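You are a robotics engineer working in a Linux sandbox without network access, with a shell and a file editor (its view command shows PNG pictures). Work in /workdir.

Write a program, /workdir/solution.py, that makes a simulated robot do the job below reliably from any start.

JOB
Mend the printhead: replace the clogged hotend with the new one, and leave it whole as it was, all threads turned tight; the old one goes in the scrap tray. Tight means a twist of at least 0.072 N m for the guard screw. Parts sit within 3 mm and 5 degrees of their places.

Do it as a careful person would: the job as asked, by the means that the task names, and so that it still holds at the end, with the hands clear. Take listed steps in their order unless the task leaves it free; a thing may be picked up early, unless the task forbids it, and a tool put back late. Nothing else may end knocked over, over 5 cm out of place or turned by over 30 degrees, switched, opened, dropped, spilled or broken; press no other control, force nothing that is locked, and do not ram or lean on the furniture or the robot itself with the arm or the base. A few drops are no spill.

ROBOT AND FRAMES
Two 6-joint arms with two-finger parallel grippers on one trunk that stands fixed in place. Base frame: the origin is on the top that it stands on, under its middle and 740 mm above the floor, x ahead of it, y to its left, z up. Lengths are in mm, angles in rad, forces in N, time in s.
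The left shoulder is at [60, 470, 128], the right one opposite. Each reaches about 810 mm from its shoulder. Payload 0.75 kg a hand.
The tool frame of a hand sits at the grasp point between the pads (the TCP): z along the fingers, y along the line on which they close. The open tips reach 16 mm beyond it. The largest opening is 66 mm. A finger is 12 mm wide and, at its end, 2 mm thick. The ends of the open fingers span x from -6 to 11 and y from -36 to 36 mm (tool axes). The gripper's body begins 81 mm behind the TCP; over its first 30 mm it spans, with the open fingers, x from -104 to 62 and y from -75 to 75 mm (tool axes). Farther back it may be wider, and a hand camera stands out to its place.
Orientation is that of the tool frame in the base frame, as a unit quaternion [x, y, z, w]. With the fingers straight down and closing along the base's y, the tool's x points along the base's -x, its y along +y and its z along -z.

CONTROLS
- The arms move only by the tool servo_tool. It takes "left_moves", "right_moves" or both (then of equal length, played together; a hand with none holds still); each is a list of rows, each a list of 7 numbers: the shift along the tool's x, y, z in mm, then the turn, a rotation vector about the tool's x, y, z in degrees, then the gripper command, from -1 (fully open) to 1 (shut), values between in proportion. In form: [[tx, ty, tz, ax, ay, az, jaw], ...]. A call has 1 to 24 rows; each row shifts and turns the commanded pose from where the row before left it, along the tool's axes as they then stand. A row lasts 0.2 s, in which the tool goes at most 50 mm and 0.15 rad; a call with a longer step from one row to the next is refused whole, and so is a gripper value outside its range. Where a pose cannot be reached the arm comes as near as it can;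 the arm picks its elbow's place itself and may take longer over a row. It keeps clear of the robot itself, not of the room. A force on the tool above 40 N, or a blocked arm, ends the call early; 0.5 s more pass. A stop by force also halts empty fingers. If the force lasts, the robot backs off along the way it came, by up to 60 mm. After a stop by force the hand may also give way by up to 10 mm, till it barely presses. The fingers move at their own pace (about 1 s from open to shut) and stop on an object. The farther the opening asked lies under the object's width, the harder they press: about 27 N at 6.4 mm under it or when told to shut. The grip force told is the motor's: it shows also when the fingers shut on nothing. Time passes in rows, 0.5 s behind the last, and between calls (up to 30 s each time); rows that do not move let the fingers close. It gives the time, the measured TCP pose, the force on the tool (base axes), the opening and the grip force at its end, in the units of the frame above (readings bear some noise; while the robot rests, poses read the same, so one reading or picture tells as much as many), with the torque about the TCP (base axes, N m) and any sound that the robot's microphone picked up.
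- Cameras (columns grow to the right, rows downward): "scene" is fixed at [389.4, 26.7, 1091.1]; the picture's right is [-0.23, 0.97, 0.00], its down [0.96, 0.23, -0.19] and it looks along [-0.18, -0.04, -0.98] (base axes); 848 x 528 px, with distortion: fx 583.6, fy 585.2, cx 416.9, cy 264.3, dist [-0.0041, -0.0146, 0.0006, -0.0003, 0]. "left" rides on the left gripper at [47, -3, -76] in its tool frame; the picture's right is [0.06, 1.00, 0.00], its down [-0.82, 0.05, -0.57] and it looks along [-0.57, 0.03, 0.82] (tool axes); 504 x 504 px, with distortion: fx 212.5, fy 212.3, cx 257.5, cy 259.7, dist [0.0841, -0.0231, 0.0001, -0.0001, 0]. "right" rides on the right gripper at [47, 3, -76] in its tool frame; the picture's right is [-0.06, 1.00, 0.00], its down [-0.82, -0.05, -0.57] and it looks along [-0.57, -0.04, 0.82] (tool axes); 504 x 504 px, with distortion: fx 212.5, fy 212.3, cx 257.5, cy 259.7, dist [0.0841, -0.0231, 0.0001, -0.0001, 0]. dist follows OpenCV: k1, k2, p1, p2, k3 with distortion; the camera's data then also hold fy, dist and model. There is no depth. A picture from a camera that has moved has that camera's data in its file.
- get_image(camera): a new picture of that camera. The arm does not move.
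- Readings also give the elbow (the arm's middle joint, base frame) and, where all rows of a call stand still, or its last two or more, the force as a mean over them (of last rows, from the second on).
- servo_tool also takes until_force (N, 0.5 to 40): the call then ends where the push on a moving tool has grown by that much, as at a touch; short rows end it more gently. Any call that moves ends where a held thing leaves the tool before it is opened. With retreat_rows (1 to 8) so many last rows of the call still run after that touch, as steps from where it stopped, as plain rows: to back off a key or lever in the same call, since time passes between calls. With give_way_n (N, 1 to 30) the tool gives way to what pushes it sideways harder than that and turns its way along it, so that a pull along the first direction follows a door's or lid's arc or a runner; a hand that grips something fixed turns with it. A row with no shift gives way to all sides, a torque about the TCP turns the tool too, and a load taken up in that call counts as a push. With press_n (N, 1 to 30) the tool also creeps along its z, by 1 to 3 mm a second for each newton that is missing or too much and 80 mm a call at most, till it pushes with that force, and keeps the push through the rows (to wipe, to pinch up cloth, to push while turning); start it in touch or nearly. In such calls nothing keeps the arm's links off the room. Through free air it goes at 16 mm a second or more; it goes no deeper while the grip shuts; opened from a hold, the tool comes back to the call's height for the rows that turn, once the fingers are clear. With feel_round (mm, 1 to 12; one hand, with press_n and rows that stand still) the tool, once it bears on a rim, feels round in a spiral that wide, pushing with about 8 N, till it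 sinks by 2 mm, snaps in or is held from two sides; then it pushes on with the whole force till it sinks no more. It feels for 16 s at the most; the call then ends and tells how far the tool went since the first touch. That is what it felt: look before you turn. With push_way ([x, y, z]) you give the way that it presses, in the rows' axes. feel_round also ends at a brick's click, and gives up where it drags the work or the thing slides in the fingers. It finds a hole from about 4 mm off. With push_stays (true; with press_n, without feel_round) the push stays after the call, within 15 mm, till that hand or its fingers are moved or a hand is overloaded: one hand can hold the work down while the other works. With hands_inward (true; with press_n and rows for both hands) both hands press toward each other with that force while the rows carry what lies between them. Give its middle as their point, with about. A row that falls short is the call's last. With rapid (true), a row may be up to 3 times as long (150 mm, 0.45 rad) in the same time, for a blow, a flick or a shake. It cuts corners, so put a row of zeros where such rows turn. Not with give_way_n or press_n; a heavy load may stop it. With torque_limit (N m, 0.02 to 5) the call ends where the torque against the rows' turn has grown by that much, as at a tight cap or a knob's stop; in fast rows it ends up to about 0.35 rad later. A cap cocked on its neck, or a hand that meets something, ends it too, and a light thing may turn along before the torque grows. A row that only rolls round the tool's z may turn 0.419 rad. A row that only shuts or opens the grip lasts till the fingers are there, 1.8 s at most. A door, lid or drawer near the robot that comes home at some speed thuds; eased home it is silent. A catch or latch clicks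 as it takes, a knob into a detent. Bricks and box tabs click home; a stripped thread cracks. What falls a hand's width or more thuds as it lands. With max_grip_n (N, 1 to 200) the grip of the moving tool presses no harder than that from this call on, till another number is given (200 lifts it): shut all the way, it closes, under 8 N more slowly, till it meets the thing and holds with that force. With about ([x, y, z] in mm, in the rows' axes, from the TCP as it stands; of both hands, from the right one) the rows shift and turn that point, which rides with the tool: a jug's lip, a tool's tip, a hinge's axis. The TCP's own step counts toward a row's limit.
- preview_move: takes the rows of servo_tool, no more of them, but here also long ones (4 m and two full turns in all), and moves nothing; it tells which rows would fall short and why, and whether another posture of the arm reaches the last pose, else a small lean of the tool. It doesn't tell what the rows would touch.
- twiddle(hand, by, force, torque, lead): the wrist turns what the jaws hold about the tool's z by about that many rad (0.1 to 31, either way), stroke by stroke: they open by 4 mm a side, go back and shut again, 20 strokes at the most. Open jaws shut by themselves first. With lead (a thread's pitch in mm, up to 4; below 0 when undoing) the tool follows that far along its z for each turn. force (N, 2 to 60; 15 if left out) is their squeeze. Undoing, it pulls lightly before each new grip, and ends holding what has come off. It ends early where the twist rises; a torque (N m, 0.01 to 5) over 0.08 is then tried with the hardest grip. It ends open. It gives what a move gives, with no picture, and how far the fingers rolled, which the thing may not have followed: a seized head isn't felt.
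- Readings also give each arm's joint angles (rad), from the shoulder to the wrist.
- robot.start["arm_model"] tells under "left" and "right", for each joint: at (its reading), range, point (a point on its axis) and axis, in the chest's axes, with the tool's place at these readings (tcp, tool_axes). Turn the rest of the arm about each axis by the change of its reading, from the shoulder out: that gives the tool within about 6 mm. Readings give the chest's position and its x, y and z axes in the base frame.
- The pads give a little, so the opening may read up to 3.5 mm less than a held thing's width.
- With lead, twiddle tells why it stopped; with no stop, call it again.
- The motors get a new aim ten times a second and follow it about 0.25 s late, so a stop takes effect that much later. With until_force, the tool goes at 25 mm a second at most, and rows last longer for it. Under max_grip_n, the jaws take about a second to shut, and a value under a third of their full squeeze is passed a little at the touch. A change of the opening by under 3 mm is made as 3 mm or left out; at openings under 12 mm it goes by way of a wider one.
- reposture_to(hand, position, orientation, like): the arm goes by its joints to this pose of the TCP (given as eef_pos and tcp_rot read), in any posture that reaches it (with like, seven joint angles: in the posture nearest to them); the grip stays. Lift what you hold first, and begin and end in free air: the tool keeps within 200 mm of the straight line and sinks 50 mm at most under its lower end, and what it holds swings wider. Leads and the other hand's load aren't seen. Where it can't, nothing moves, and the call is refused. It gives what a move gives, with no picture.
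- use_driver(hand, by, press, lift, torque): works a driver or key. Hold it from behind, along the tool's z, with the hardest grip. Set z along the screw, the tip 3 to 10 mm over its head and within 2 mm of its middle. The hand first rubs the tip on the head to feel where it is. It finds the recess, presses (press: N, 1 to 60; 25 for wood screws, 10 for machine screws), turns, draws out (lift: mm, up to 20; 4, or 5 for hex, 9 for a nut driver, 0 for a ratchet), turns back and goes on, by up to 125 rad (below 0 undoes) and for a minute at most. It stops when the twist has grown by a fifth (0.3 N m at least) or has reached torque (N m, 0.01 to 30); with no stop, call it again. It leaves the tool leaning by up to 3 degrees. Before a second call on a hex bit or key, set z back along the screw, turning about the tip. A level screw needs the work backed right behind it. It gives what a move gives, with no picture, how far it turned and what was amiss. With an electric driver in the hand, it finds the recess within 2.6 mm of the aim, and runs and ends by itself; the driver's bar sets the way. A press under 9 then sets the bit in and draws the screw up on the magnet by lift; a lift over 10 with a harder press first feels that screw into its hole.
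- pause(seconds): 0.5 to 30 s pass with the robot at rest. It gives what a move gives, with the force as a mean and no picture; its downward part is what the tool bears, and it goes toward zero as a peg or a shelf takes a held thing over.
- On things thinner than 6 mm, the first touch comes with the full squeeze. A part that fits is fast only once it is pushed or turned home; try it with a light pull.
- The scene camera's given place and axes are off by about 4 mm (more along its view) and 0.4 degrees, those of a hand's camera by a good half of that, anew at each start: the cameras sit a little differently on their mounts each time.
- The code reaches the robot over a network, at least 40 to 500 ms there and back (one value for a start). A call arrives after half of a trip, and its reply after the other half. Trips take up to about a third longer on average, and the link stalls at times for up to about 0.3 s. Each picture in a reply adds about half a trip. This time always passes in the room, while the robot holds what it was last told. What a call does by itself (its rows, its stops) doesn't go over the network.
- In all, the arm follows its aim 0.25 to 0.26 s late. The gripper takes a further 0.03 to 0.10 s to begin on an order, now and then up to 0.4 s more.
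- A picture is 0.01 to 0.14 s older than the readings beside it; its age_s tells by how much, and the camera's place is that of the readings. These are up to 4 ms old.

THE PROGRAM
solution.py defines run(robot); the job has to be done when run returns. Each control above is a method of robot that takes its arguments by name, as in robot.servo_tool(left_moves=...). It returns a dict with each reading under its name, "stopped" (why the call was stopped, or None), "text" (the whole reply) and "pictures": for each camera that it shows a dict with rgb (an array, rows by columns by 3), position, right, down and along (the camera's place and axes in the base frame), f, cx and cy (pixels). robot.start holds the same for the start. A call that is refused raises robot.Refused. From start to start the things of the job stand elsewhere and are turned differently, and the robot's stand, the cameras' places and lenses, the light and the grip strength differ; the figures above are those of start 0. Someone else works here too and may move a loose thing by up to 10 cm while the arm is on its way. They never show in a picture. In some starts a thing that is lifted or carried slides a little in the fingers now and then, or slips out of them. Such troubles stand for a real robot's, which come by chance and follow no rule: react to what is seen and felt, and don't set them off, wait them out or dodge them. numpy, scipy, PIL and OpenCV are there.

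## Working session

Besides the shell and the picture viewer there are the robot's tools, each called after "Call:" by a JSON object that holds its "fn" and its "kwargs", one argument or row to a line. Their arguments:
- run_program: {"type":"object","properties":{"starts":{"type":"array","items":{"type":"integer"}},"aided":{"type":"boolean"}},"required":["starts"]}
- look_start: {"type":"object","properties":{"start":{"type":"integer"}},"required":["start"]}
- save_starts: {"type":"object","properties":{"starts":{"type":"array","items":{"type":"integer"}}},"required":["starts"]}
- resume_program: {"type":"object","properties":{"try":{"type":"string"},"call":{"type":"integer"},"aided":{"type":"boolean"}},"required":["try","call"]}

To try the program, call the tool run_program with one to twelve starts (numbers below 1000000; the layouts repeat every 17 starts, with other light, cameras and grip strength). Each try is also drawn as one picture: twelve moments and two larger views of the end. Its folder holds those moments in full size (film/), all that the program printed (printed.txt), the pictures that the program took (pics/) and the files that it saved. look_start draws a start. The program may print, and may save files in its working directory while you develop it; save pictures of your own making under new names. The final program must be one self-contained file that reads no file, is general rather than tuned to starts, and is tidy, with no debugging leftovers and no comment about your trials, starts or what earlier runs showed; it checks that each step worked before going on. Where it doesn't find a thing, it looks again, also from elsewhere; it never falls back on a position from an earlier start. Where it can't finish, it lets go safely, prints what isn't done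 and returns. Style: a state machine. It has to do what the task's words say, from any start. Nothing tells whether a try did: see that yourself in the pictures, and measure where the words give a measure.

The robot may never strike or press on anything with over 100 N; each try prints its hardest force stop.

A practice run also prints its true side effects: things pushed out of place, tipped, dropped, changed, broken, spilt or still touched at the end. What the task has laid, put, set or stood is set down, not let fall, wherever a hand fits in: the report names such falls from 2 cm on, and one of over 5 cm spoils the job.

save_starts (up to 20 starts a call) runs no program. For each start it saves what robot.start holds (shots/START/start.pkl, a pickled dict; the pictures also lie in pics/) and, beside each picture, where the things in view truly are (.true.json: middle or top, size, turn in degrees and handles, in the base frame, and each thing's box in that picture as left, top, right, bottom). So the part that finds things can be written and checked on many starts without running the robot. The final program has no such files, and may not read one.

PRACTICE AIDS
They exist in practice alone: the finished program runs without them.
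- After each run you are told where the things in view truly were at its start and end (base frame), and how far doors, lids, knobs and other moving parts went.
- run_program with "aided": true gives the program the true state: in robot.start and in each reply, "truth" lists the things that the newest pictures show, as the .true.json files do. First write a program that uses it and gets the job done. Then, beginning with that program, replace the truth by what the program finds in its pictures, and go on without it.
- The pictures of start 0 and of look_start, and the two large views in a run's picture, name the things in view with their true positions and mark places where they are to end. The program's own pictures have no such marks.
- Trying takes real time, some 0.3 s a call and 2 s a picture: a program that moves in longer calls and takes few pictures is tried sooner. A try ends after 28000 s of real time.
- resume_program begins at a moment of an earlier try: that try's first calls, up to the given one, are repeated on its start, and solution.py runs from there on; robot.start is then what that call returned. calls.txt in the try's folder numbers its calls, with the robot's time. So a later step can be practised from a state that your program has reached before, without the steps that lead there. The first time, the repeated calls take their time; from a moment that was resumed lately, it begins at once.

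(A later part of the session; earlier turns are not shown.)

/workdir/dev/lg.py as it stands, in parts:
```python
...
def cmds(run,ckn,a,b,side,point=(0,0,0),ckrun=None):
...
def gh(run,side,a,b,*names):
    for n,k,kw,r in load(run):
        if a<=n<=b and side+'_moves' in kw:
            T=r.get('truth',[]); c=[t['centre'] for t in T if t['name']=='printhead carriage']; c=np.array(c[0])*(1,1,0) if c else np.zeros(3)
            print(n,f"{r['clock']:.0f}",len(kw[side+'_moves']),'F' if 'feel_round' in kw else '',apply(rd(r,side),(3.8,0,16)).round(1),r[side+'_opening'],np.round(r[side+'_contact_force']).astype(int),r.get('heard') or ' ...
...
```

View /tmp/v.png

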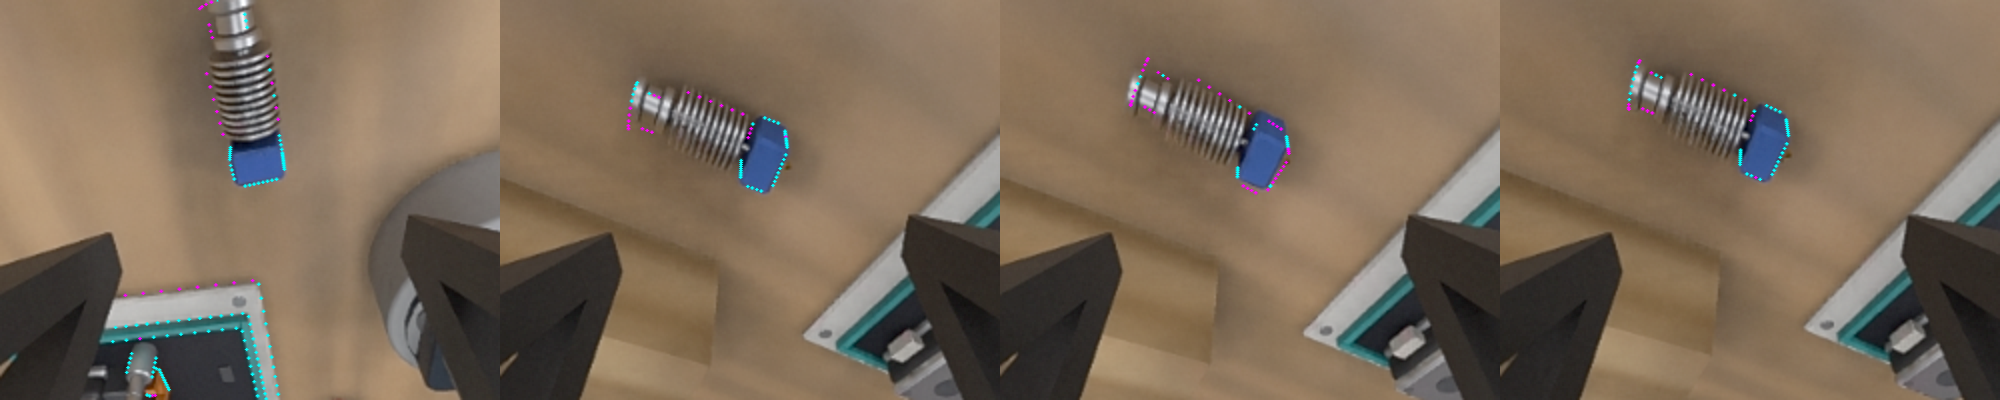

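```bash
cd /workdir && python3 -c "
import sys; sys.path.insert(0,'dev')
from lg import *
gh('088_start53','left',547,562,'guard')
cmds('088_start53',511,547,559,'left',(3.8,0,16))
" | sed -E 's/ +/ /g'; for r in runs/088*; do echo -n "$(basename $r): "; awk '/=== guard_on/{f=1} /=== tighten/{f=0} f' $r/trace.txt | grep "screw_misses\|screws_in_posts\|land_skirt\|aim_screws" | sed -E 's/.*screw_misses (\[\[.*\]\]) h ([0-9.]+).*/\1@\2/; s/.*screws_in_posts True/OK/; s/.*screws_in_posts False/MISS/; s/.*land_skirt.*/SKIRT/; s/.*aim_screws.*/\nAIM/; s/ //g' | tr '\n' ' ' | cut -c1-700; echo; done
```

```text
547 840 4 [157.9 67.4 60.3] 50.9 [-1 1 3] -26 0 63 y-90 t0| -7 29 64 y-51 t0| -7 -31 63 y35 t0| 
548 842 4 [157.6 67.3 58.3] 50.9 [-2 2 1] -26 0 61 y-91 t0| -7 29 62 y-51 t0| -7 -31 62 y35 t0| 
549 844 4 [156.9 67.4 60.9] 50.9 [0 1 3] -27 0 63 y-90 t0| -7 29 64 y-51 t0| -8 -31 64 y35 t0| 
550 845 4 [157.5 65.9 60.6] 50.9 [0 0 2] -26 -1 64 y-90 t0| -7 28 64 y-51 t0| -7 -32 64 y35 t0| 
553 848 1 [157.3 67.5 57.7] 50.9 [-1 7 0] -27 1 60 y-90 t1| -7 30 61 y-51 t1| -8 -30 60 y35 t1| 
554 849 1 [157.4 66.9 57.6] 50.9 [-1 4 0] -26 0 60 y-90 t0| -7 29 61 y-51 t0| -7 -31 60 y35 t0| 
555 850 1 [157.5 66.4 57.6] 50.9 [0 6 1] -26 -1 60 y-90 t0| -7 28 61 y-51 t0| -7 -32 61 y35 t0| 
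556 851 1 [157.2 67.4 54.9] 50.9 [-2 8 0] -27 0 58 y-91 t1| -3 26 58 y-140 t4| -7 -30 58 y35 t0| 
559 855 6 [157.1 66.9 59.8] 50.9 [ 0 0 -5] -27 0 62 y-91 t2| -3 26 62 y-140 t3| -8 -29 63 y35 t2| 
560 856 3 [157.1 66.9 65.6] 50.9 [ 0 -1 -6] -27 0 68 y-91 t2| -3 26 68 y-140 t2| -7 -30 69 y35 t2| 
561 858 3 [132.4 67.5 70.7] 50.9 [ 4 -11 -1] -51 1 73 y-91 t2| -28 27 73 y-140 t5| -32 -29 74 y35 t2| 
547 4 tip [157.9 67.4 60.3] q [1326 284 1709 17 1134 -232] c-q [-3 -6 -4 -1 -1 -2] dq [-2 -2 4 1 -4 -2] [-1. 1. 3.]
548 4 tip [157.6 67.3 58.3] q [1326 288 1712 17 1129 -234] c-q [-2 -8 -9 -1 5 1] dq [ 0 4 3 0 -5 -2] [-2. 2. 1.]
549 4 tip [156.9 67.4 60.9] q [1328 286 1705 17 1140 -229] c-q [-4 -7 -5 -1 -2 -4] dq [ 2 -2 -7 0 11 5] [-0. 1. 3.]
550 4 tip [157.5 65.9 60.6] q [1328 286 1705 17 1133 -229] c-q [-5 -6 -6 -1 5 -5] dq [ 0 0 0 0 -7 0] [ 0. -0. 2.]
553 1 tip [157.3 67.5 57.7] q [1328 293 1705 17 1138 -229] c-q [ -1 -10 -14 3 1 2] dq [0 7 0 0 5 0] [-1. 7. 0.]
554 1 tip [157.4 66.9 57.6] q [1328 293 1705 17 1136 -229] c-q [ -1 -7 -14 3 3 2] dq [ 0 0 0 0 -2 0] [-1. 4. 0.]
555 1 tip [157.5 66.4 57.6] q [1328 295 1705 16 1133 -229] c-q [ -1 -7 -14 4 6 2] dq [ 0 2 0 -1 -3 0] [-0. 6. 1.]
556 1 tip [157.2 67.4 54.9] q [1328 302 1703 17 1138 -229] c-q [ -1 -12 -12 3 1 2] dq [ 0 7 -2 1 5 0] [-2. 8. -0.]
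559 6 tip [157.1 66.9 59.8] q [1326 291 1700 19 1145 -229] c-q [ 1 -33 -9 1 -6 2] dq [ -2 -11 -3 2 7 0] [-0. 0. -5.]
088_start45:  AIM [[1.3,-0.4],[0.7,-0.0]]@11.7 [[0.4,-1.1],[0.3,-0.7]]@8.5 [[-0.3,0.1],[-0.2,0.3]]@4.4 OK [[-0.3,0.1],[-0.1,0.3]]@4.3 OK SKIRT 

088_start46:  AIM [[0.3,-0.1],[1.3,-0.2]]@11.0 [[0.5,-1.6],[0.9,-1.7]]@8.6 [[0.2,-1.8],[0.2,-2.0]]@8.6 [[-0.4,-0.0],[-0.8,-0.2]]@8.1 [[1.5,-0.2],[1.2,-0.4]]@8.0 [[1.3,-0.3],[1.2,-0.5]]@9.1 [[0.8,-0.7],[0.4,-0.9]]@8.5 [[0.0,-0.1],[0.1,0.2]]@5.8 OK [[0.0,-0.1],[0.0,-0.1]]@4.6 OK SKIRT [[0.3,-0.1],[0.4,-0.0]]@3.0 OK [[0.5,0.1],[0.3,0.1]]@3.0 OK SKIRT 

088_start47: 
088_start48:  AIM [[0.9,0.5],[1.3,0.3]]@11.2 [[1.4,0.7],[1.3,0.3]]@7.4 [[1.0,-0.9],[1.0,-1.3]]@10.0 [[0.4,-1.5],[-0.0,-2.0]]@9.1 [[0.8,0.5],[0.5,0.0]]@8.3 [[1.3,0.9],[1.2,-0.2]]@8.4 [[0.0,1.3],[-0.2,0.2]]@8.6 [[-1.3,-1.2],[-1.3,-2.7]]@6.0 MISS  AIM [[0.1,0.0],[0.3,-0.4]]@11.6 [[-0.1,-0.4],[0.1,-0.9]]@8.7 [[-0.2,0.2],[-0.3,0.1]]@6.0 OK [[0.2,0.1],[0.1,0.0]]@3.9 OK SKIRT 

088_start49: 
088_start50:  AIM [[-0.7,1.1],[-0.1,2.1]]@10.9 [[1.2,-1.1],[1.7,-0.3]]@9.3 [[0.5,-0.9],[0.7,-0.3]]@8.6 [[-0.6,-1.2],[0.0,-0.7]]@8.6 [[0.1,-0.4],[-0.4,0.4]]@6.3 OK [[-0.2,-0.4],[-0.2,0.1]]@4.7 OK SKIRT 

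088_start51:  AIM [[1.1,1.5],[-0.5,0.5]]@12.3 [[-0.5,-0.5],[-0.4,-1.5]]@8.7 [[-0.7,-1.2],[-0.1,-0.6]]@5.9 OK [[-0.4,-0.0],[0.3,-0.4]]@2.9 OK SKIRT 

088_start52:  AIM [[-0.7,0.7],[-0.8,0.9]]@10.6 [[0.4,-0.9],[0.4,-1.1]]@8.5 [[0.1,0.5],[-0.0,0.3]]@6.5 OK [[-0.2,0.1],[-0.0,-0.1]]@4.5 OK SKIRT 

088_start53:  AIM [[-0.3,-0.9],[-0.6,-0.9]]@11.5 [[1.4,-0.7],[0.9,-0.6]]@9.6 [[0.4,-0.5],[-0.1,-0.3]]@9.5 [[0.2,-1.2],[-0.3,-1.1]]@9.0 [[8.6,8.5],[-0.3,0.1]]@4.1 MISS  AIM [[8.6,8.5],[1.4,1.2]]@11.4  AIM [[8.6,8.5],[0.8,2.1]]@11.9  AIM [[8.6,8.5],[0.3,1.4]]@12.1  AIM [[8.6,8.5],[0.4,1.0]]@10.4  AIM [[8.6,8.5],[0.1,1.9]]@11.9  AIM [[8.6,8.5],[0.1,1.3]]@11.2  AIM [[8.6,8.5],[-0.1,1.7]]@11.7  AIM [[8.6,8.5],[1.1,1.9]]@12.1 

088_start54:  AIM [[-0.1,0.1],[-0.2,1.5]]@11.5 [[0.4,-3.1],[0.6,-2.0]]@8.2 [[-0.3,-0.0],[-0.7,1.4]]@8.8 [[-0.8,-1.1],[-1.0,0.2]]@9.6 [[0.1,-1.7],[0.1,-0.4]]@9.4 [[0.2,-0.2],[0.1,-0.3]]@3.8 OK [[0.3,-0.1],[0.4,-0.5]]@3.8 OK SKIRT 
```

```bash
cd /workdir && sed -n 1,110p dev/harness.py | cut -c1-220 | sed -n '8,62p;84,110p'; grep "=== guard_off" runs/088_start53/trace.txt runs/088_start45/trace.txt
```

```text
_LOG = open('trace.txt', 'w')
def T(*a): print(*a, file=_LOG, flush=True)
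class Tap:
    def __init__(s, r): s._r = r; s.start = r.start; s.Refused = r.Refused; s.log = []; s.n = 0; s.truth = {}; s.clock = 0; s.limit = 1500
    def __getattr__(s, k):
        f = getattr(s._r, k)
        def g(**kw):
            if s.n > s.limit: raise SystemExit
            r = f(**kw); s.n += 1; s.clock = r.get('clock', s.clock)
            if 'truth' in r: s.truth = r['truth']
            if r.get('heard') or r.get('stopped'): T(f'[{s.n}] !!', r.get('heard'), r.get('stopped'))
            s.log.append((s.n, k, kw, {a: b for a, b in r.items() if a not in ('pictures', 'text')})); return r
        return g
_TRUE = {'fan guard': ('fan guard', (-26, 0, 53.5)), 'fan duct': ('fan duct', (-26, 0, 29)), 'neck clamp': ('neck clamp', (-7, 0, 34.5)), 'new hotend': ('new hotend', (-32, 0, 23)),
         'clogged hotend': ('clogged hotend', (-32, 0, 23)), 'carriage': ('printhead carriage', (0, 0, 30)), 'electric driver': ('electric cross screwdriver shaft', (0, 0, 0)),
         'tool block': ('tool block', (0, 42.5, 35)), 'scrap tray': ('scrap tray', (0, 0, 13)), 'small fan': ('small fan', (-29, 0, 49))}
def tru(job, th):
    n, p = _TRUE.get(th.name, (None, None))
    for t in job.robot.truth or []:
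        if t['name'] == n and ('pivot' if 'shaft' in n else 'centre') in t:
            c = np.array(t['pivot' if 'shaft' in n else 'centre'], float)
            return f' est{apply(th.pose, p).round(1)} true{c} y{(yaw_of(th.pose)/DEG-90+180)%360-180:.1f}/{t.get("yaw")} t{tilt_of(th.pose)/DEG:.1f}/{t.get("tilt", t.get("axis"))}'
    return ''
def scr(job): return [(t['centre'], t['yaw'], t['tilt']) for t in job.robot.truth or [] if t['name'] == 'guard screw']
def rel(job):
    c = [t['centre'] for t in job.robot.truth or [] if t['name'] == 'printhead carriage']; c = np.array(c[0]) * (1, 1, 0) if c else 0
    return ' | '.join('%d %d %d y%d t%d' % (*(t['centre'] - c), t['yaw'], t['tilt']) for t in job.robot.truth or [] if t['name'] in ('small fan', 'fan guard', 'guard screw'))
def dump(job):
    ref = lambda o: None if o is None else ('arm', o.side) if isinstance(o, Arm) else ('thing', o.name)
    return dict(n=job.robot.n, near=job.near.side, arms=[{k: v for k, v in a.__dict__.items() if k not in ('robot', 'reply', 'other')} for a in job.arms],
                things={t.name: dict(on=ref(t.on), place=t.place, doubt=t.doubt, state=getattr(t, 'state', None), fallen=t.fallen, unproven=t.unproven, shape=[k for k, v in globals().items() if v is t.shape][0], hold=t.h
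                job={k: v for k, v in job.__dict__.items() if k in ('bar', 'bar_as_found', 'driver_yaw', 'screw_bias')}, room=job.room and job.room.map, scene=job.bench.scene_change)
def undump(job, d, reply):
    job.robot.n = d['n']; arms = {a.side: a for a in job.arms}; th = {t.name: t for t in job.bench.all}
    for a, v in zip(job.arms, d['arms']):
        a.__dict__.update(v); a.trim = np.zeros(3); a.way = np.zeros(6); a.robot = job.robot
        if reply:
            a.note(reply); assert norm(a.read[:3, 3] - v['read'][:3, 3]) < 5, 'replay differs from the checkpoint'
    job.near = arms[d['near']]; job.far = [a for a in job.arms if a is not job.near][0]
    for n, v in d['things'].items():
        t = th[n]; t.place, t.doubt = v['place'], v['doubt']; t.on = v['on'] and (arms if v['on'][0] == 'arm' else th)[v['on'][1]]
        if v['state']: t.state = v['state']
        if 'fallen' in v: t.fallen, t.unproven, t.shape = v['fallen'], v['unproven'], globals()[v['shape']]
        if v.get('hold') is not None: t.hold = t.holds[v['hold']]
    job.__dict__.update(d['job']); job.driver_yaw = job.driver_yaw if 'driver_home' not in d['job'] or d['job']['driver_home'] is None else yaw_of(d['job']['driver_home']); job.room = Room.__new__(Room); job.room.map = d
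def ck(job, name):
    T(f'=== {name} call {job.robot.n} t={job.robot.clock:.0f}'); _pk.dump(dump(job), open(f'ck_{job.robot.n}.pkl', 'wb'))
def instrument(job, stop=None):
    global print
    if getattr(print, '__name__', '') != 'both':
        plain = print
        def both(*a, file=None, **k):
            plain(*a, file=file, **k)
            if file is None: plain(f'[{job.robot.n}] ##', *a, file=_LOG, flush=True)
        print = both
                if name == 'carriage_lifted' and r: T(f'[{job.robot.n}]   -> lifted', (twist_of(job.carriage.place) * _K).round(1), tru(job, job.carriage))
                if name in ('screw_misses', 'guard_gap'): T('   ->', name, np.round(r, 1).tolist(), 'h %.1f' % job.raised(job.guard), rel(job))
                if name == 'inspect_guard': T('   ->', [(round(s.place[2, 3], 1), s.state) for s in job.screws], scr(job))
                return r
            return g
        setattr(job, name, wrapd())
def begin(robot, resume=None, stop=None):
    robot = Tap(robot)
    if resume:
        run_, call = resume; folder = sorted(_glob.glob(f'/workdir/runs/{run_}*'))[0]; d = _pk.load(open(f'{folder}/ck_{call}.pkl', 'rb'))
        reply = robot.start if 'left_eef_pos' in robot.start else robot._r.pause(seconds=0.5)
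        robot.start = _pk.load(open(f'{folder}/start.pkl' if _glob.glob(f'{folder}/start.pkl') else f'/workdir/shots/{folder.split("start")[-1]}/start.pkl', 'rb')); _pk.dump(robot.start, open('start.pkl', 'wb')); job = J
        if reply is not robot._r.start: robot.n += 1
        for a in job.arms:
            if hasattr(a, 'given_mount'): a.lag[:, 0] = JOINT_SAG; a.lag_doubt = np.tile(np.diag([0.004, 0.001]) ** 2, (6, 1, 1)); del a.given_mount; a.hold()
    else: job = Job(robot); _pk.dump(robot.start, open('start.pkl', 'wb'))
    instrument(job, stop); return job
def harness(robot, body, resume=None, stop=None, limit=1500):
    job = begin(robot, resume, stop); job.robot.limit = job.robot.n + limit
    try: body(job)
    except SystemExit: print('stopped')
    except BaseException: _tb.print_exc(limit=-3); T(_tb.format_exc())
    finally: ck(job, 'end'); _pk.dump(job.robot.log, open('log.pkl', 'wb')); print('t', job.robot.clock, 'calls', job.robot.n)
runs/088_start53/trace.txt:=== guard_off call 161 t=259
runs/088_start45/trace.txt:=== guard_off call 163 t=229
```

```bash
cd /workdir; ls; ls dev; wc -l src/*.py
```

```text
__pycache__
dev
pics
runs
shots
show.py
solution.py
src
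start0
ba0.py
ba_f.py
base0.py
crop.py
cs.py
cutp.py
dbg.py
dims.py
dips.py
dry.py
drym.py
dryt.py
e1.py
e10.py
e11.py
e12.py
e13.py
e14.py
e15.py
e16.py
e17.py
e18.py
e19.py
e2.py
e20.py
e21.py
e22.py
e23.py
e24.py
e25.py
e26.py
e27.py
e28.py
e29.py
e3.py
e30.py
e31.py
e32.py
e33.py
e34.py
e35.py
e36.py
e37.py
e38.py
e39.py
e4.py
e40.py
e41.py
e42.py
e43.py
e44.py
e45.py
e5.py
e6.py
e7.py
e8.py
e9.py
ed.py
f_hot.py
harness.py
hs.py
hs2.py
ik.py
insp.py
kin.py
lay.py
lg.py
lint.py
mk.sh
old
plot.py
reobs.py
scal.py
slide.py
sn.py
srch.py
st.sh
sv.py
t2.sh
tp.py
tr.sh
tsr.py
vis0.py
why.py
x.py
x_drop.py
    98 src/10_geometry.py
   346 src/20_vision.py
   182 src/30_shapes.py
   319 src/40_arm.py
   390 src/50_bench.py
  1140 src/60_job.py
  2475 total
```

```bash
cd /workdir; cat src/50_bench.py
```

```text
# --------------------------------------------------------------------------- the bench: what is where

MARGIN, OWN_MARGIN = 22.0, 13.0
ON_TABLE = (3, 3, 1.5, 0.01, 0.01, 0.05)
SPOTTED = (8, 8, 2, 0.01, 0.01, 0.12)
IN_HAND = (1.5, 1.5, 1.5, 0.03, 0.03, 0.03)


def apart(these, those):
    """The least gap between two sets of balls."""
    return (np.linalg.norm(these[:, None, :3] - those[:, :3], axis=2) - these[:, 3:] - those[:, 3]).min()


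class Thing:
    """A thing, where it is (in the base frame, or on a hand or another thing) and how well that is known.

    lies are its poses at rest on the table but for place and yaw, the upright one first. guises are
    (shape, change of pose) pairs that differ too little to be told apart from afar.
    """

    def __init__(self, name, shape, rest=0.0):
        self.name, self.shape = name, shape
        self.lies, self.guises = [shift(*-shape.mark[:2], rest)], []
        self.on = self.place = None
        self.fallen = self.unproven = False
        self.grip_play = np.ones(6)
        self.loosen(ON_TABLE)

    @property
    def pose(self):
        return self.place if self.on is None else self.on.pose @ self.place

    @property
    def middle(self):
        return apply(self.pose, self.shape.mark)

    @property
    def vague(self):
        """Whether the thing has not been seen from close by where it now is."""
        return self.place is None or self.doubt[0, 0] > 5 ** 2

    @property
    def toppled(self):
        return self.on is None and self.place is not None and self.place[2, 2] < 0.8

    def grounded(self, frame):
        """The pose at rest on the table that is nearest to frame."""
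        lie = max(self.lies, key=lambda lie: lie[2, :3] @ frame[2, :3])
        return level(frame @ inverse(lie), 0) @ lie

    def put(self, frame, on=None, doubt=ON_TABLE):
        self.on, self.place = on, frame if on is None else inverse(on.pose) @ frame
        self.loosen(doubt)

    def loosen(self, doubt):
        """Sets how far the pose may be off, along and about the thing's axes; alike for all if it is toppled."""
        doubt = np.repeat(np.reshape(doubt, (2, 3)).max(1), 3) if self.toppled else doubt
        self.doubt = np.diag(np.square(doubt, dtype=float))

    def widen(self, doubt):
        known = self.doubt
        self.loosen(doubt)
        self.doubt += known

    def likeness(self, picture):
        """What, besides its outline, speaks for the thing lying as it is taken to."""
        return -0.1 * self.toppled

    def rides(self, *carriers):
        return self in carriers or self.on in carriers or (isinstance(self.on, Thing) and self.on.rides(*carriers))


class Room:
    """A map, made from pictures, of how far each spot lies from anything but bare table."""

    CORNER, STEP = np.array([-200.0, -480.0]), 4.0

    def __init__(self, pictures):
        xs, ys = (np.arange(low, high, self.STEP) for low, high in zip(self.CORNER, (500, 480)))
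        cells = grid(xs, ys, [0.0]).reshape(len(xs), len(ys), 3)
        central = (np.abs(cells[..., 0] - 120) < 170) & (np.abs(cells[..., 1]) < 350)
        bare = np.zeros(central.shape, bool)
        for picture in pictures:
            shown = picture.shows(cells) & (apply(inverse(picture.camera), cells)[..., 2] > 30)
            colour = sample(picture.log, picture.pixels(cells)) @ np.transpose([PALE, GREEN, BRIGHT])
            off = np.abs(colour - np.median(colour[shown & central], axis=0))
            bare |= shown & (off < (0.17, 0.07, 0.6)).all(2)
        self.map = cv2.distanceTransform(np.uint8(np.pad(bare[1:-1, 1:-1], 1)), cv2.DIST_L2, 5) * self.STEP

    def __call__(self, points):
        return sample(self.map, ((points[:, :2] - self.CORNER) / self.STEP)[:, ::-1])


class Route:
    """Plans an arm's way between two sets of joint angles. gap(q) tells how much room there is at each."""

    def __init__(self, arm, start, goal, gap):
        self.arm, self.start, self.goal, self.gap = arm, start, goal, gap
        self.ends = [(arm.forward(q), gap(q)) for q in (start, goal)]

    def steps(self, a, b):
        way = norm(self.arm.forward(a)[:3, 3] - self.arm.forward(b)[:3, 3])
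        count = int(max(way / 28, np.abs(b - a)[:5].max() / 0.09, abs(b - a)[5] / 0.12)) + 1
        return list(np.linspace(a, b, count + 1)[1:]) if np.abs(b - a).max() > 1e-4 else []

    def clear(self, q, margin):
        """Whether there is that margin at q; near the ends of the way, about as much as there will do."""
        place = self.arm.forward(q)[:3, 3]
        return self.gap(q) > min(margin, *(gap + margin / 90 * norm(place - tool[:3, 3]) for tool, gap in self.ends)) - 3

    def raised(self, tool, height, inward):
        """Joint angles for a tool pose lifted to a height, and drawn toward the shoulder as far as it needs."""
        pull = unit(np.r_[self.arm.shoulder[:2] - tool[:2, 3], 0])
        places = (shift(*(pull * way + Z * (height - tool[2, 3]))) @ tool for way in range(inward, inward + 200, 20))
        return self.arm.joints(next(filter(self.arm.reaches, places), tool))

    def over_the_top(self, margin):
        """The straight way, or the lowest one that goes up, across and down."""
        top = max(tool[2, 3] for tool, _ in self.ends)
        for rise, inward in ((None, 0), (0, 0), (30, 0), (70, 0), (30, 90), (130, 0), (130, 90), (200, 0), (200, 120)):
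            corners = [self.raised(tool, top + rise, inward) for tool, _ in self.ends if rise is not None]
            stops = [self.start, *corners, self.goal]
            path = [q for a, b in zip(stops, stops[1:]) for q in self.steps(a, b)] or [self.goal]
            if all(self.clear(q, margin) for q in path):
                return path

    def roundabout(self, margin):
        """A way found by growing clear ways from both ends till two meet. The hand tilts little more than at the ends."""
        arm, dice, trees = self.arm, np.random.default_rng(0), ([[self.start]], [[self.goal]])
        most_tilt = max(tilt_of(tool) for tool, _ in self.ends) + 0.3

        def fit(q):
            return arm.reaches(arm.forward(q)) and tilt_of(arm.forward(q)) < most_tilt and self.clear(q, margin)

        def nearest(tree, q):
            return min(tree, key=lambda way: norm((way[-1] - q) * (1, 1, 1, 0.4, 0.4, 0.2)))

        for turn in range(400):
            aim = self.start + (self.goal - self.start) * dice.random() + dice.normal(size=6) * (0.3, 0.4, 0.4, 0.1, 0.3, 0.2)
            way = nearest(trees[turn % 2], aim)
            grown = list(itertools.takewhile(fit, self.steps(way[-1], aim)))
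            if grown:
                way = way + grown + grown[-1:]
                trees[turn % 2].append(way)
                other = nearest(trees[1 - turn % 2], way[-1])
                link = self.steps(way[-1], other[-1])
                if all(map(fit, link)):
                    return (way + link + other[::-1])[::1 - 2 * (turn % 2)]

    def plan(self):
        """A list of joint angles that leads from the start to the goal, or None."""
        ways = (find(margin) for margin in (MARGIN, 9) for find in (self.over_the_top, self.roundabout))
        return next(filter(None, ways), None)


class Bench:
    """Keeps track of the things, looks for them, and leads the arms among them."""

    def __init__(self, robot, arms, nest, things):
        self.robot, self.arms, self.nest, self.all = robot, arms, nest, things
        self.scene_change = np.eye(4)

    @property
    def things(self):
        return [thing for thing in self.all if thing.place is not None]

    # ---- looking

    def scene_picture(self):
        picture = Picture(self.robot.get_image(camera="scene")["pictures"]["scene"])
        picture.camera = self.scene_change @ picture.camera
        return picture

    def observe(self, arm, *subjects, picture=None, hand=(1.2, 0.006)):
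        """Fits the subjects, what they carry and, if the printhead is near, the hand's pose to a picture of the hand.

        Gives for each thing the share of its outline that was where the fit has it.
        """
        picture = picture or arm.picture()
        tool, to_camera = arm.pose, inverse(picture.camera)
        near_nest = norm(picture.camera[:3, 3] - self.nest.middle) < 340 and picture.shows(self.nest.pose[None, :3, 3])[0]
        drawn = [thing for thing in self.things if thing.rides(*subjects, *[self.nest] * int(near_nest))
                 and (thing.shape is not SCREW or thing in subjects)]
        roots = {arm: np.diag(np.repeat(hand, 3))} if near_nest else {}
        roots.update({thing: np.linalg.cholesky(thing.doubt + np.diag([0.08] * 3 + [0.001] * 3) ** 2)
                      for thing in drawn if thing is not self.nest})
        slots = {item: slice(6 * k, 6 * k + 6) for k, item in enumerate(roots)}
        hands = {other: other.pose for other in self.arms}

        def change(item, x):
            return from_twist(roots[item] @ x[slots[item]]) if item in roots else np.eye(4)

        def pose_at(item, x):
            if isinstance(item, Arm):
                return hands[item] @ change(item, x)
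            own = item.place @ about(item.shape.mark, change(item, x))
            return own if item.on is None else pose_at(item.on, x) @ own

        def scene(x):
            view = inverse(pose_at(arm, x) @ arm.mount)
            return [(thing.shape, view @ pose_at(thing, x)) for thing in drawn]

        start = np.zeros(6 * len(roots))
        for item, root in roots.items():
            shape, frame = (PRINTHEAD, self.nest.pose) if item is arm else (item.shape, item.pose)
            width = np.linalg.norm(root * np.array([1, 1, 1, 50, 50, 50])[:, None], 2)
            if width > 2.0:
                view = inverse(pose_at(arm, start) @ arm.mount)

                def frame_at(x):
                    if item is arm:
                        return inverse(tool @ from_twist(root @ x) @ arm.mount) @ frame
                    return view @ frame @ about(shape.mark, from_twist(root @ x))

                start[slots[item]] = scatter(picture, shape, frame_at, width)
        blockers = [(thing.shape, to_camera @ thing.pose) for thing in self.things if thing not in drawn]
        fit = Fit(picture, scene, np.ones(len(start)), (7, 5, 3, 2, 1.5), start, blockers)
        shares = {thing: fit.hits[k] / max(fit.shown[k], 8) for k, thing in enumerate(drawn)}
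        if near_nest and shares[self.nest] > 0.45 and fit.hits[drawn.index(self.nest)] > 20:
            arm.sighted(pose_at(arm, fit.x), roots[arm] @ fit.covariance[:6, :6] @ roots[arm].T)
        for thing in drawn:
            if thing in roots and shares[thing] > 0.45:
                thing.place = thing.place @ about(thing.shape.mark, change(thing, fit.x))
                thing.doubt = roots[thing] @ fit.covariance[slots[thing], slots[thing]] @ roots[thing].T
        return shares

    def spot(self, thing, pictures, span=None, shape=None):
        """Searches pictures for a thing on the table, everywhere or within span of its last place.

        A thing that was seen from close by and is still there keeps its pose.
        """
        region = {} if span is None else {"middle": thing.middle[:2], "span": (span, span)}
        blockers = [(MAST, np.eye(4))] + [(other.shape, other.pose) for other in self.things if not other.rides(thing)]
        found = []
        for picture in pictures:
            for lie in thing.lies if thing.fallen else thing.lies[:1]:
                found += search(picture, shape or thing.shape, lie, blockers=blockers, **region)
            if any(sure > 0.7 - 0.08 * (span is None) for sure, _ in found):
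                break

        def merit(pair):
            sure, frame = pair
            if thing.place is None:
                return sure
            way = norm(apply(frame, thing.shape.mark) - thing.middle)
            return sure - 0.03 * norm(turn_of(inverse(thing.pose) @ frame)) - min(way, 150) / 3000

        found = [pair for pair in found if pair[0] > 0.48]
        if found:
            frame = thing.grounded(max(found, key=merit)[1])
            if thing.vague or norm(apply(frame, thing.shape.mark) - thing.middle) > 25:
                thing.put(frame, doubt=SPOTTED)
                thing.unproven = bool(thing.guises)
        return bool(found)

    def lookouts(self):
        """Pictures from the scene camera, then from the free hands at one lookout after the other."""
        yield self.scene_picture()
        for radius, turn in ((230, 0), (330, 0.45), (330, -0.4), (230, 0.9)):
            for arm in self.arms:
                if not self.load(arm) and self.travel(arm, self.perch(arm, radius, turn), must=False):
                    yield arm.picture()

    def find(self, thing, must=True, **options):
        if not self.spot(thing, self.lookouts(), **options) and must:
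            raise Trouble(f"the {thing.name} is not to be seen")

    def sight(self, arm, thing, least=0.5):
        """Brings a thing on the table up to date from where the hand is. Tells whether it was about where it should be."""
        picture, before, known = arm.picture(), thing.pose, not thing.vague

        def way():
            return norm(thing.middle - apply(before, thing.shape.mark))

        share = self.observe(arm, thing, picture=picture)[thing]
        if share < 0.7:
            seen = thing.place, thing.doubt
            thing.loosen(SPOTTED)
            found = self.spot(thing, [picture], 140)
            unmoved = found and known and way() < 12
            if not found or unmoved or self.observe(arm, thing, picture=picture)[thing] < max(share + 0.1, 0.55):
                thing.place, thing.doubt = seen
                if share < (0.3 if unmoved else least):
                    thing.loosen(SPOTTED)
                    raise Trouble(f"the {thing.name} is not where it was")
        if thing.unproven and norm(picture.camera[:3, 3] - thing.middle) < 165:
            self.tell_apart(arm, thing, picture)
        return way() < 8 and norm(turn_of(inverse(before) @ thing.pose)) < 0.12

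    def tell_apart(self, arm, thing, picture):
        """Gives a thing that of its guises which fits a picture best, together with what it carries."""
        start, fits = thing.place, []
        for thing.shape, change in thing.guises:
            thing.put(start @ change)
            shares = self.observe(arm, thing, picture=picture)
            merit = sum(share for other, share in shares.items() if other.rides(thing)) + thing.likeness(picture)
            fits.append((merit, thing.shape, thing.place, thing.doubt))
        _, thing.shape, thing.place, thing.doubt = max(fits, key=lambda fit: fit[0])
        thing.unproven = False

    def face(self, thing):
        """Brings the camera of the nearer of the free hands that get there before a thing, and gives that arm."""
        for arm in sorted(self.arms, key=lambda arm: norm(arm.shoulder - thing.middle)):
            views = ([arm.facing(thing.middle, turn, tilt, distance)]
                     for distance in (180, 230, 290) for tilt in (10, 30) for turn in (0, 40, -40))
            poses = None if self.load(arm) else self.choose(arm, views, 35, 15, ignore=[arm.other])
            if poses and self.travel(arm, poses[0], FULL_OPENING, must=False):
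                return arm
        raise Trouble(f"no clear view of the {thing.name}")

    def visit(self, thing, **options):
        """Has a close look at a thing on the table."""
        self.sight(self.face(thing), thing, **options)

    # ---- moving among the things

    def load(self, arm):
        return [thing for thing in self.things if thing.rides(arm)]

    def carried(self, arm):
        """Points all over what a hand holds, in the tool's frame."""
        into = inverse(arm.pose)
        return np.vstack([np.zeros((0, 3))] + [apply(into @ thing.pose, thing.shape.points) for thing in self.load(arm)])

    def bulk(self, arm, q, opening=None, carried=None):
        """What a hand holds, the hand and its forearm at joint angles q, as balls."""
        carried = self.carried(arm) if carried is None else carried
        return np.vstack([np.c_[apply(arm.forward(q), carried), np.full(len(carried), 1.0)], arm.balls(q, opening)])

    def clearance(self, arm, ignore=(), opening=None, table=True, laden=True):
        """A function that gives, for joint angles, the least gap between the arm with its load and all else."""
        carried = self.carried(arm) if laden else np.zeros((0, 3))
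        obstacles = [(MAST, np.eye(4))] + [(thing.shape, inverse(thing.pose)) for thing in self.things
                                           if not thing.rides(arm, *ignore)]
        other = arm.other
        other_q = other.joints(other.pose)
        others = np.vstack([other.trunk_balls(other_q)] + [other.balls(other_q)] * (other not in ignore))

        def gap(q):
            balls = self.bulk(arm, q, opening, carried)
            gaps = [(shape.distance(apply(into, balls[:, :3])) - balls[:, 3]).min() for shape, into in obstacles]
            low = balls if table else balls[balls[:, 3] > 20]
            own = apart(balls[:-7], arm.trunk_balls(q)) - OWN_MARGIN
            return min(*gaps, own, apart(balls, others), (low[:, 2] - low[:, 3]).min())

        return gap

    def choose(self, arm, options, good=MARGIN, least=4.0, **settings):
        """Of lists of poses, the first that the arm reaches with a good gap, or else the one with the best gap."""
        gap, best = self.clearance(arm, **settings), (least, None)
        for poses in options:
            if all(arm.reaches(tool) for tool in poses):
                room = min(gap(arm.joints(tool)) for tool in poses)
                if room >= good:
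                    return poses
                if room > best[0]:
                    best = room, poses
        return best[1]

    def perch(self, arm, radius=230, turn=0.0):
        """A pose high over the arm's own side of the table, from which its camera overlooks the middle."""
        heading = arm.heading((200, 0)) - turn * np.sign(arm.heading((200, 0)))
        return leaning((*(arm.shoulder[:2] + radius * np.array([np.cos(heading), np.sin(heading)])), 330), heading, 0)

    def travel(self, arm, target, opening=None, must=True, meet=False):
        """Takes the hand to a true pose by a way that keeps clear of everything.

        Unless the two are to meet, the other hand first goes to its perch if it is in the way.
        """
        other = arm.other
        start, goal = arm.joints(arm.pose), arm.joints(target)

        def between(q):
            return apart(self.bulk(arm, q), self.bulk(other, other.joints(other.pose)))

        perched = norm((other.pose - self.perch(other))[:3, 3]) < 30
        if not meet and not perched and min(map(between, np.linspace(start, goal, 6)[1:])) < MARGIN / 2:
            self.travel(other, self.perch(other), meet=True)
        gap = self.clearance(arm, opening=max(arm.opening, opening or 0))
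        free = (meet or between(goal) > 0) and (must or gap(goal) >= 10)
        path = free and arm.reaches(target) and Route(arm, start, goal, gap).plan()
        if not path:
            if must:
                raise Trouble(f"the {arm.side} hand has no clear way")
            return False
        offsets = np.linspace(arm.joints(arm.read) - start, arm.joints(arm.reading_for(target)) - goal, len(path) + 1)[1:]
        arm.follow(np.array(path) + offsets, opening)
        return True
```

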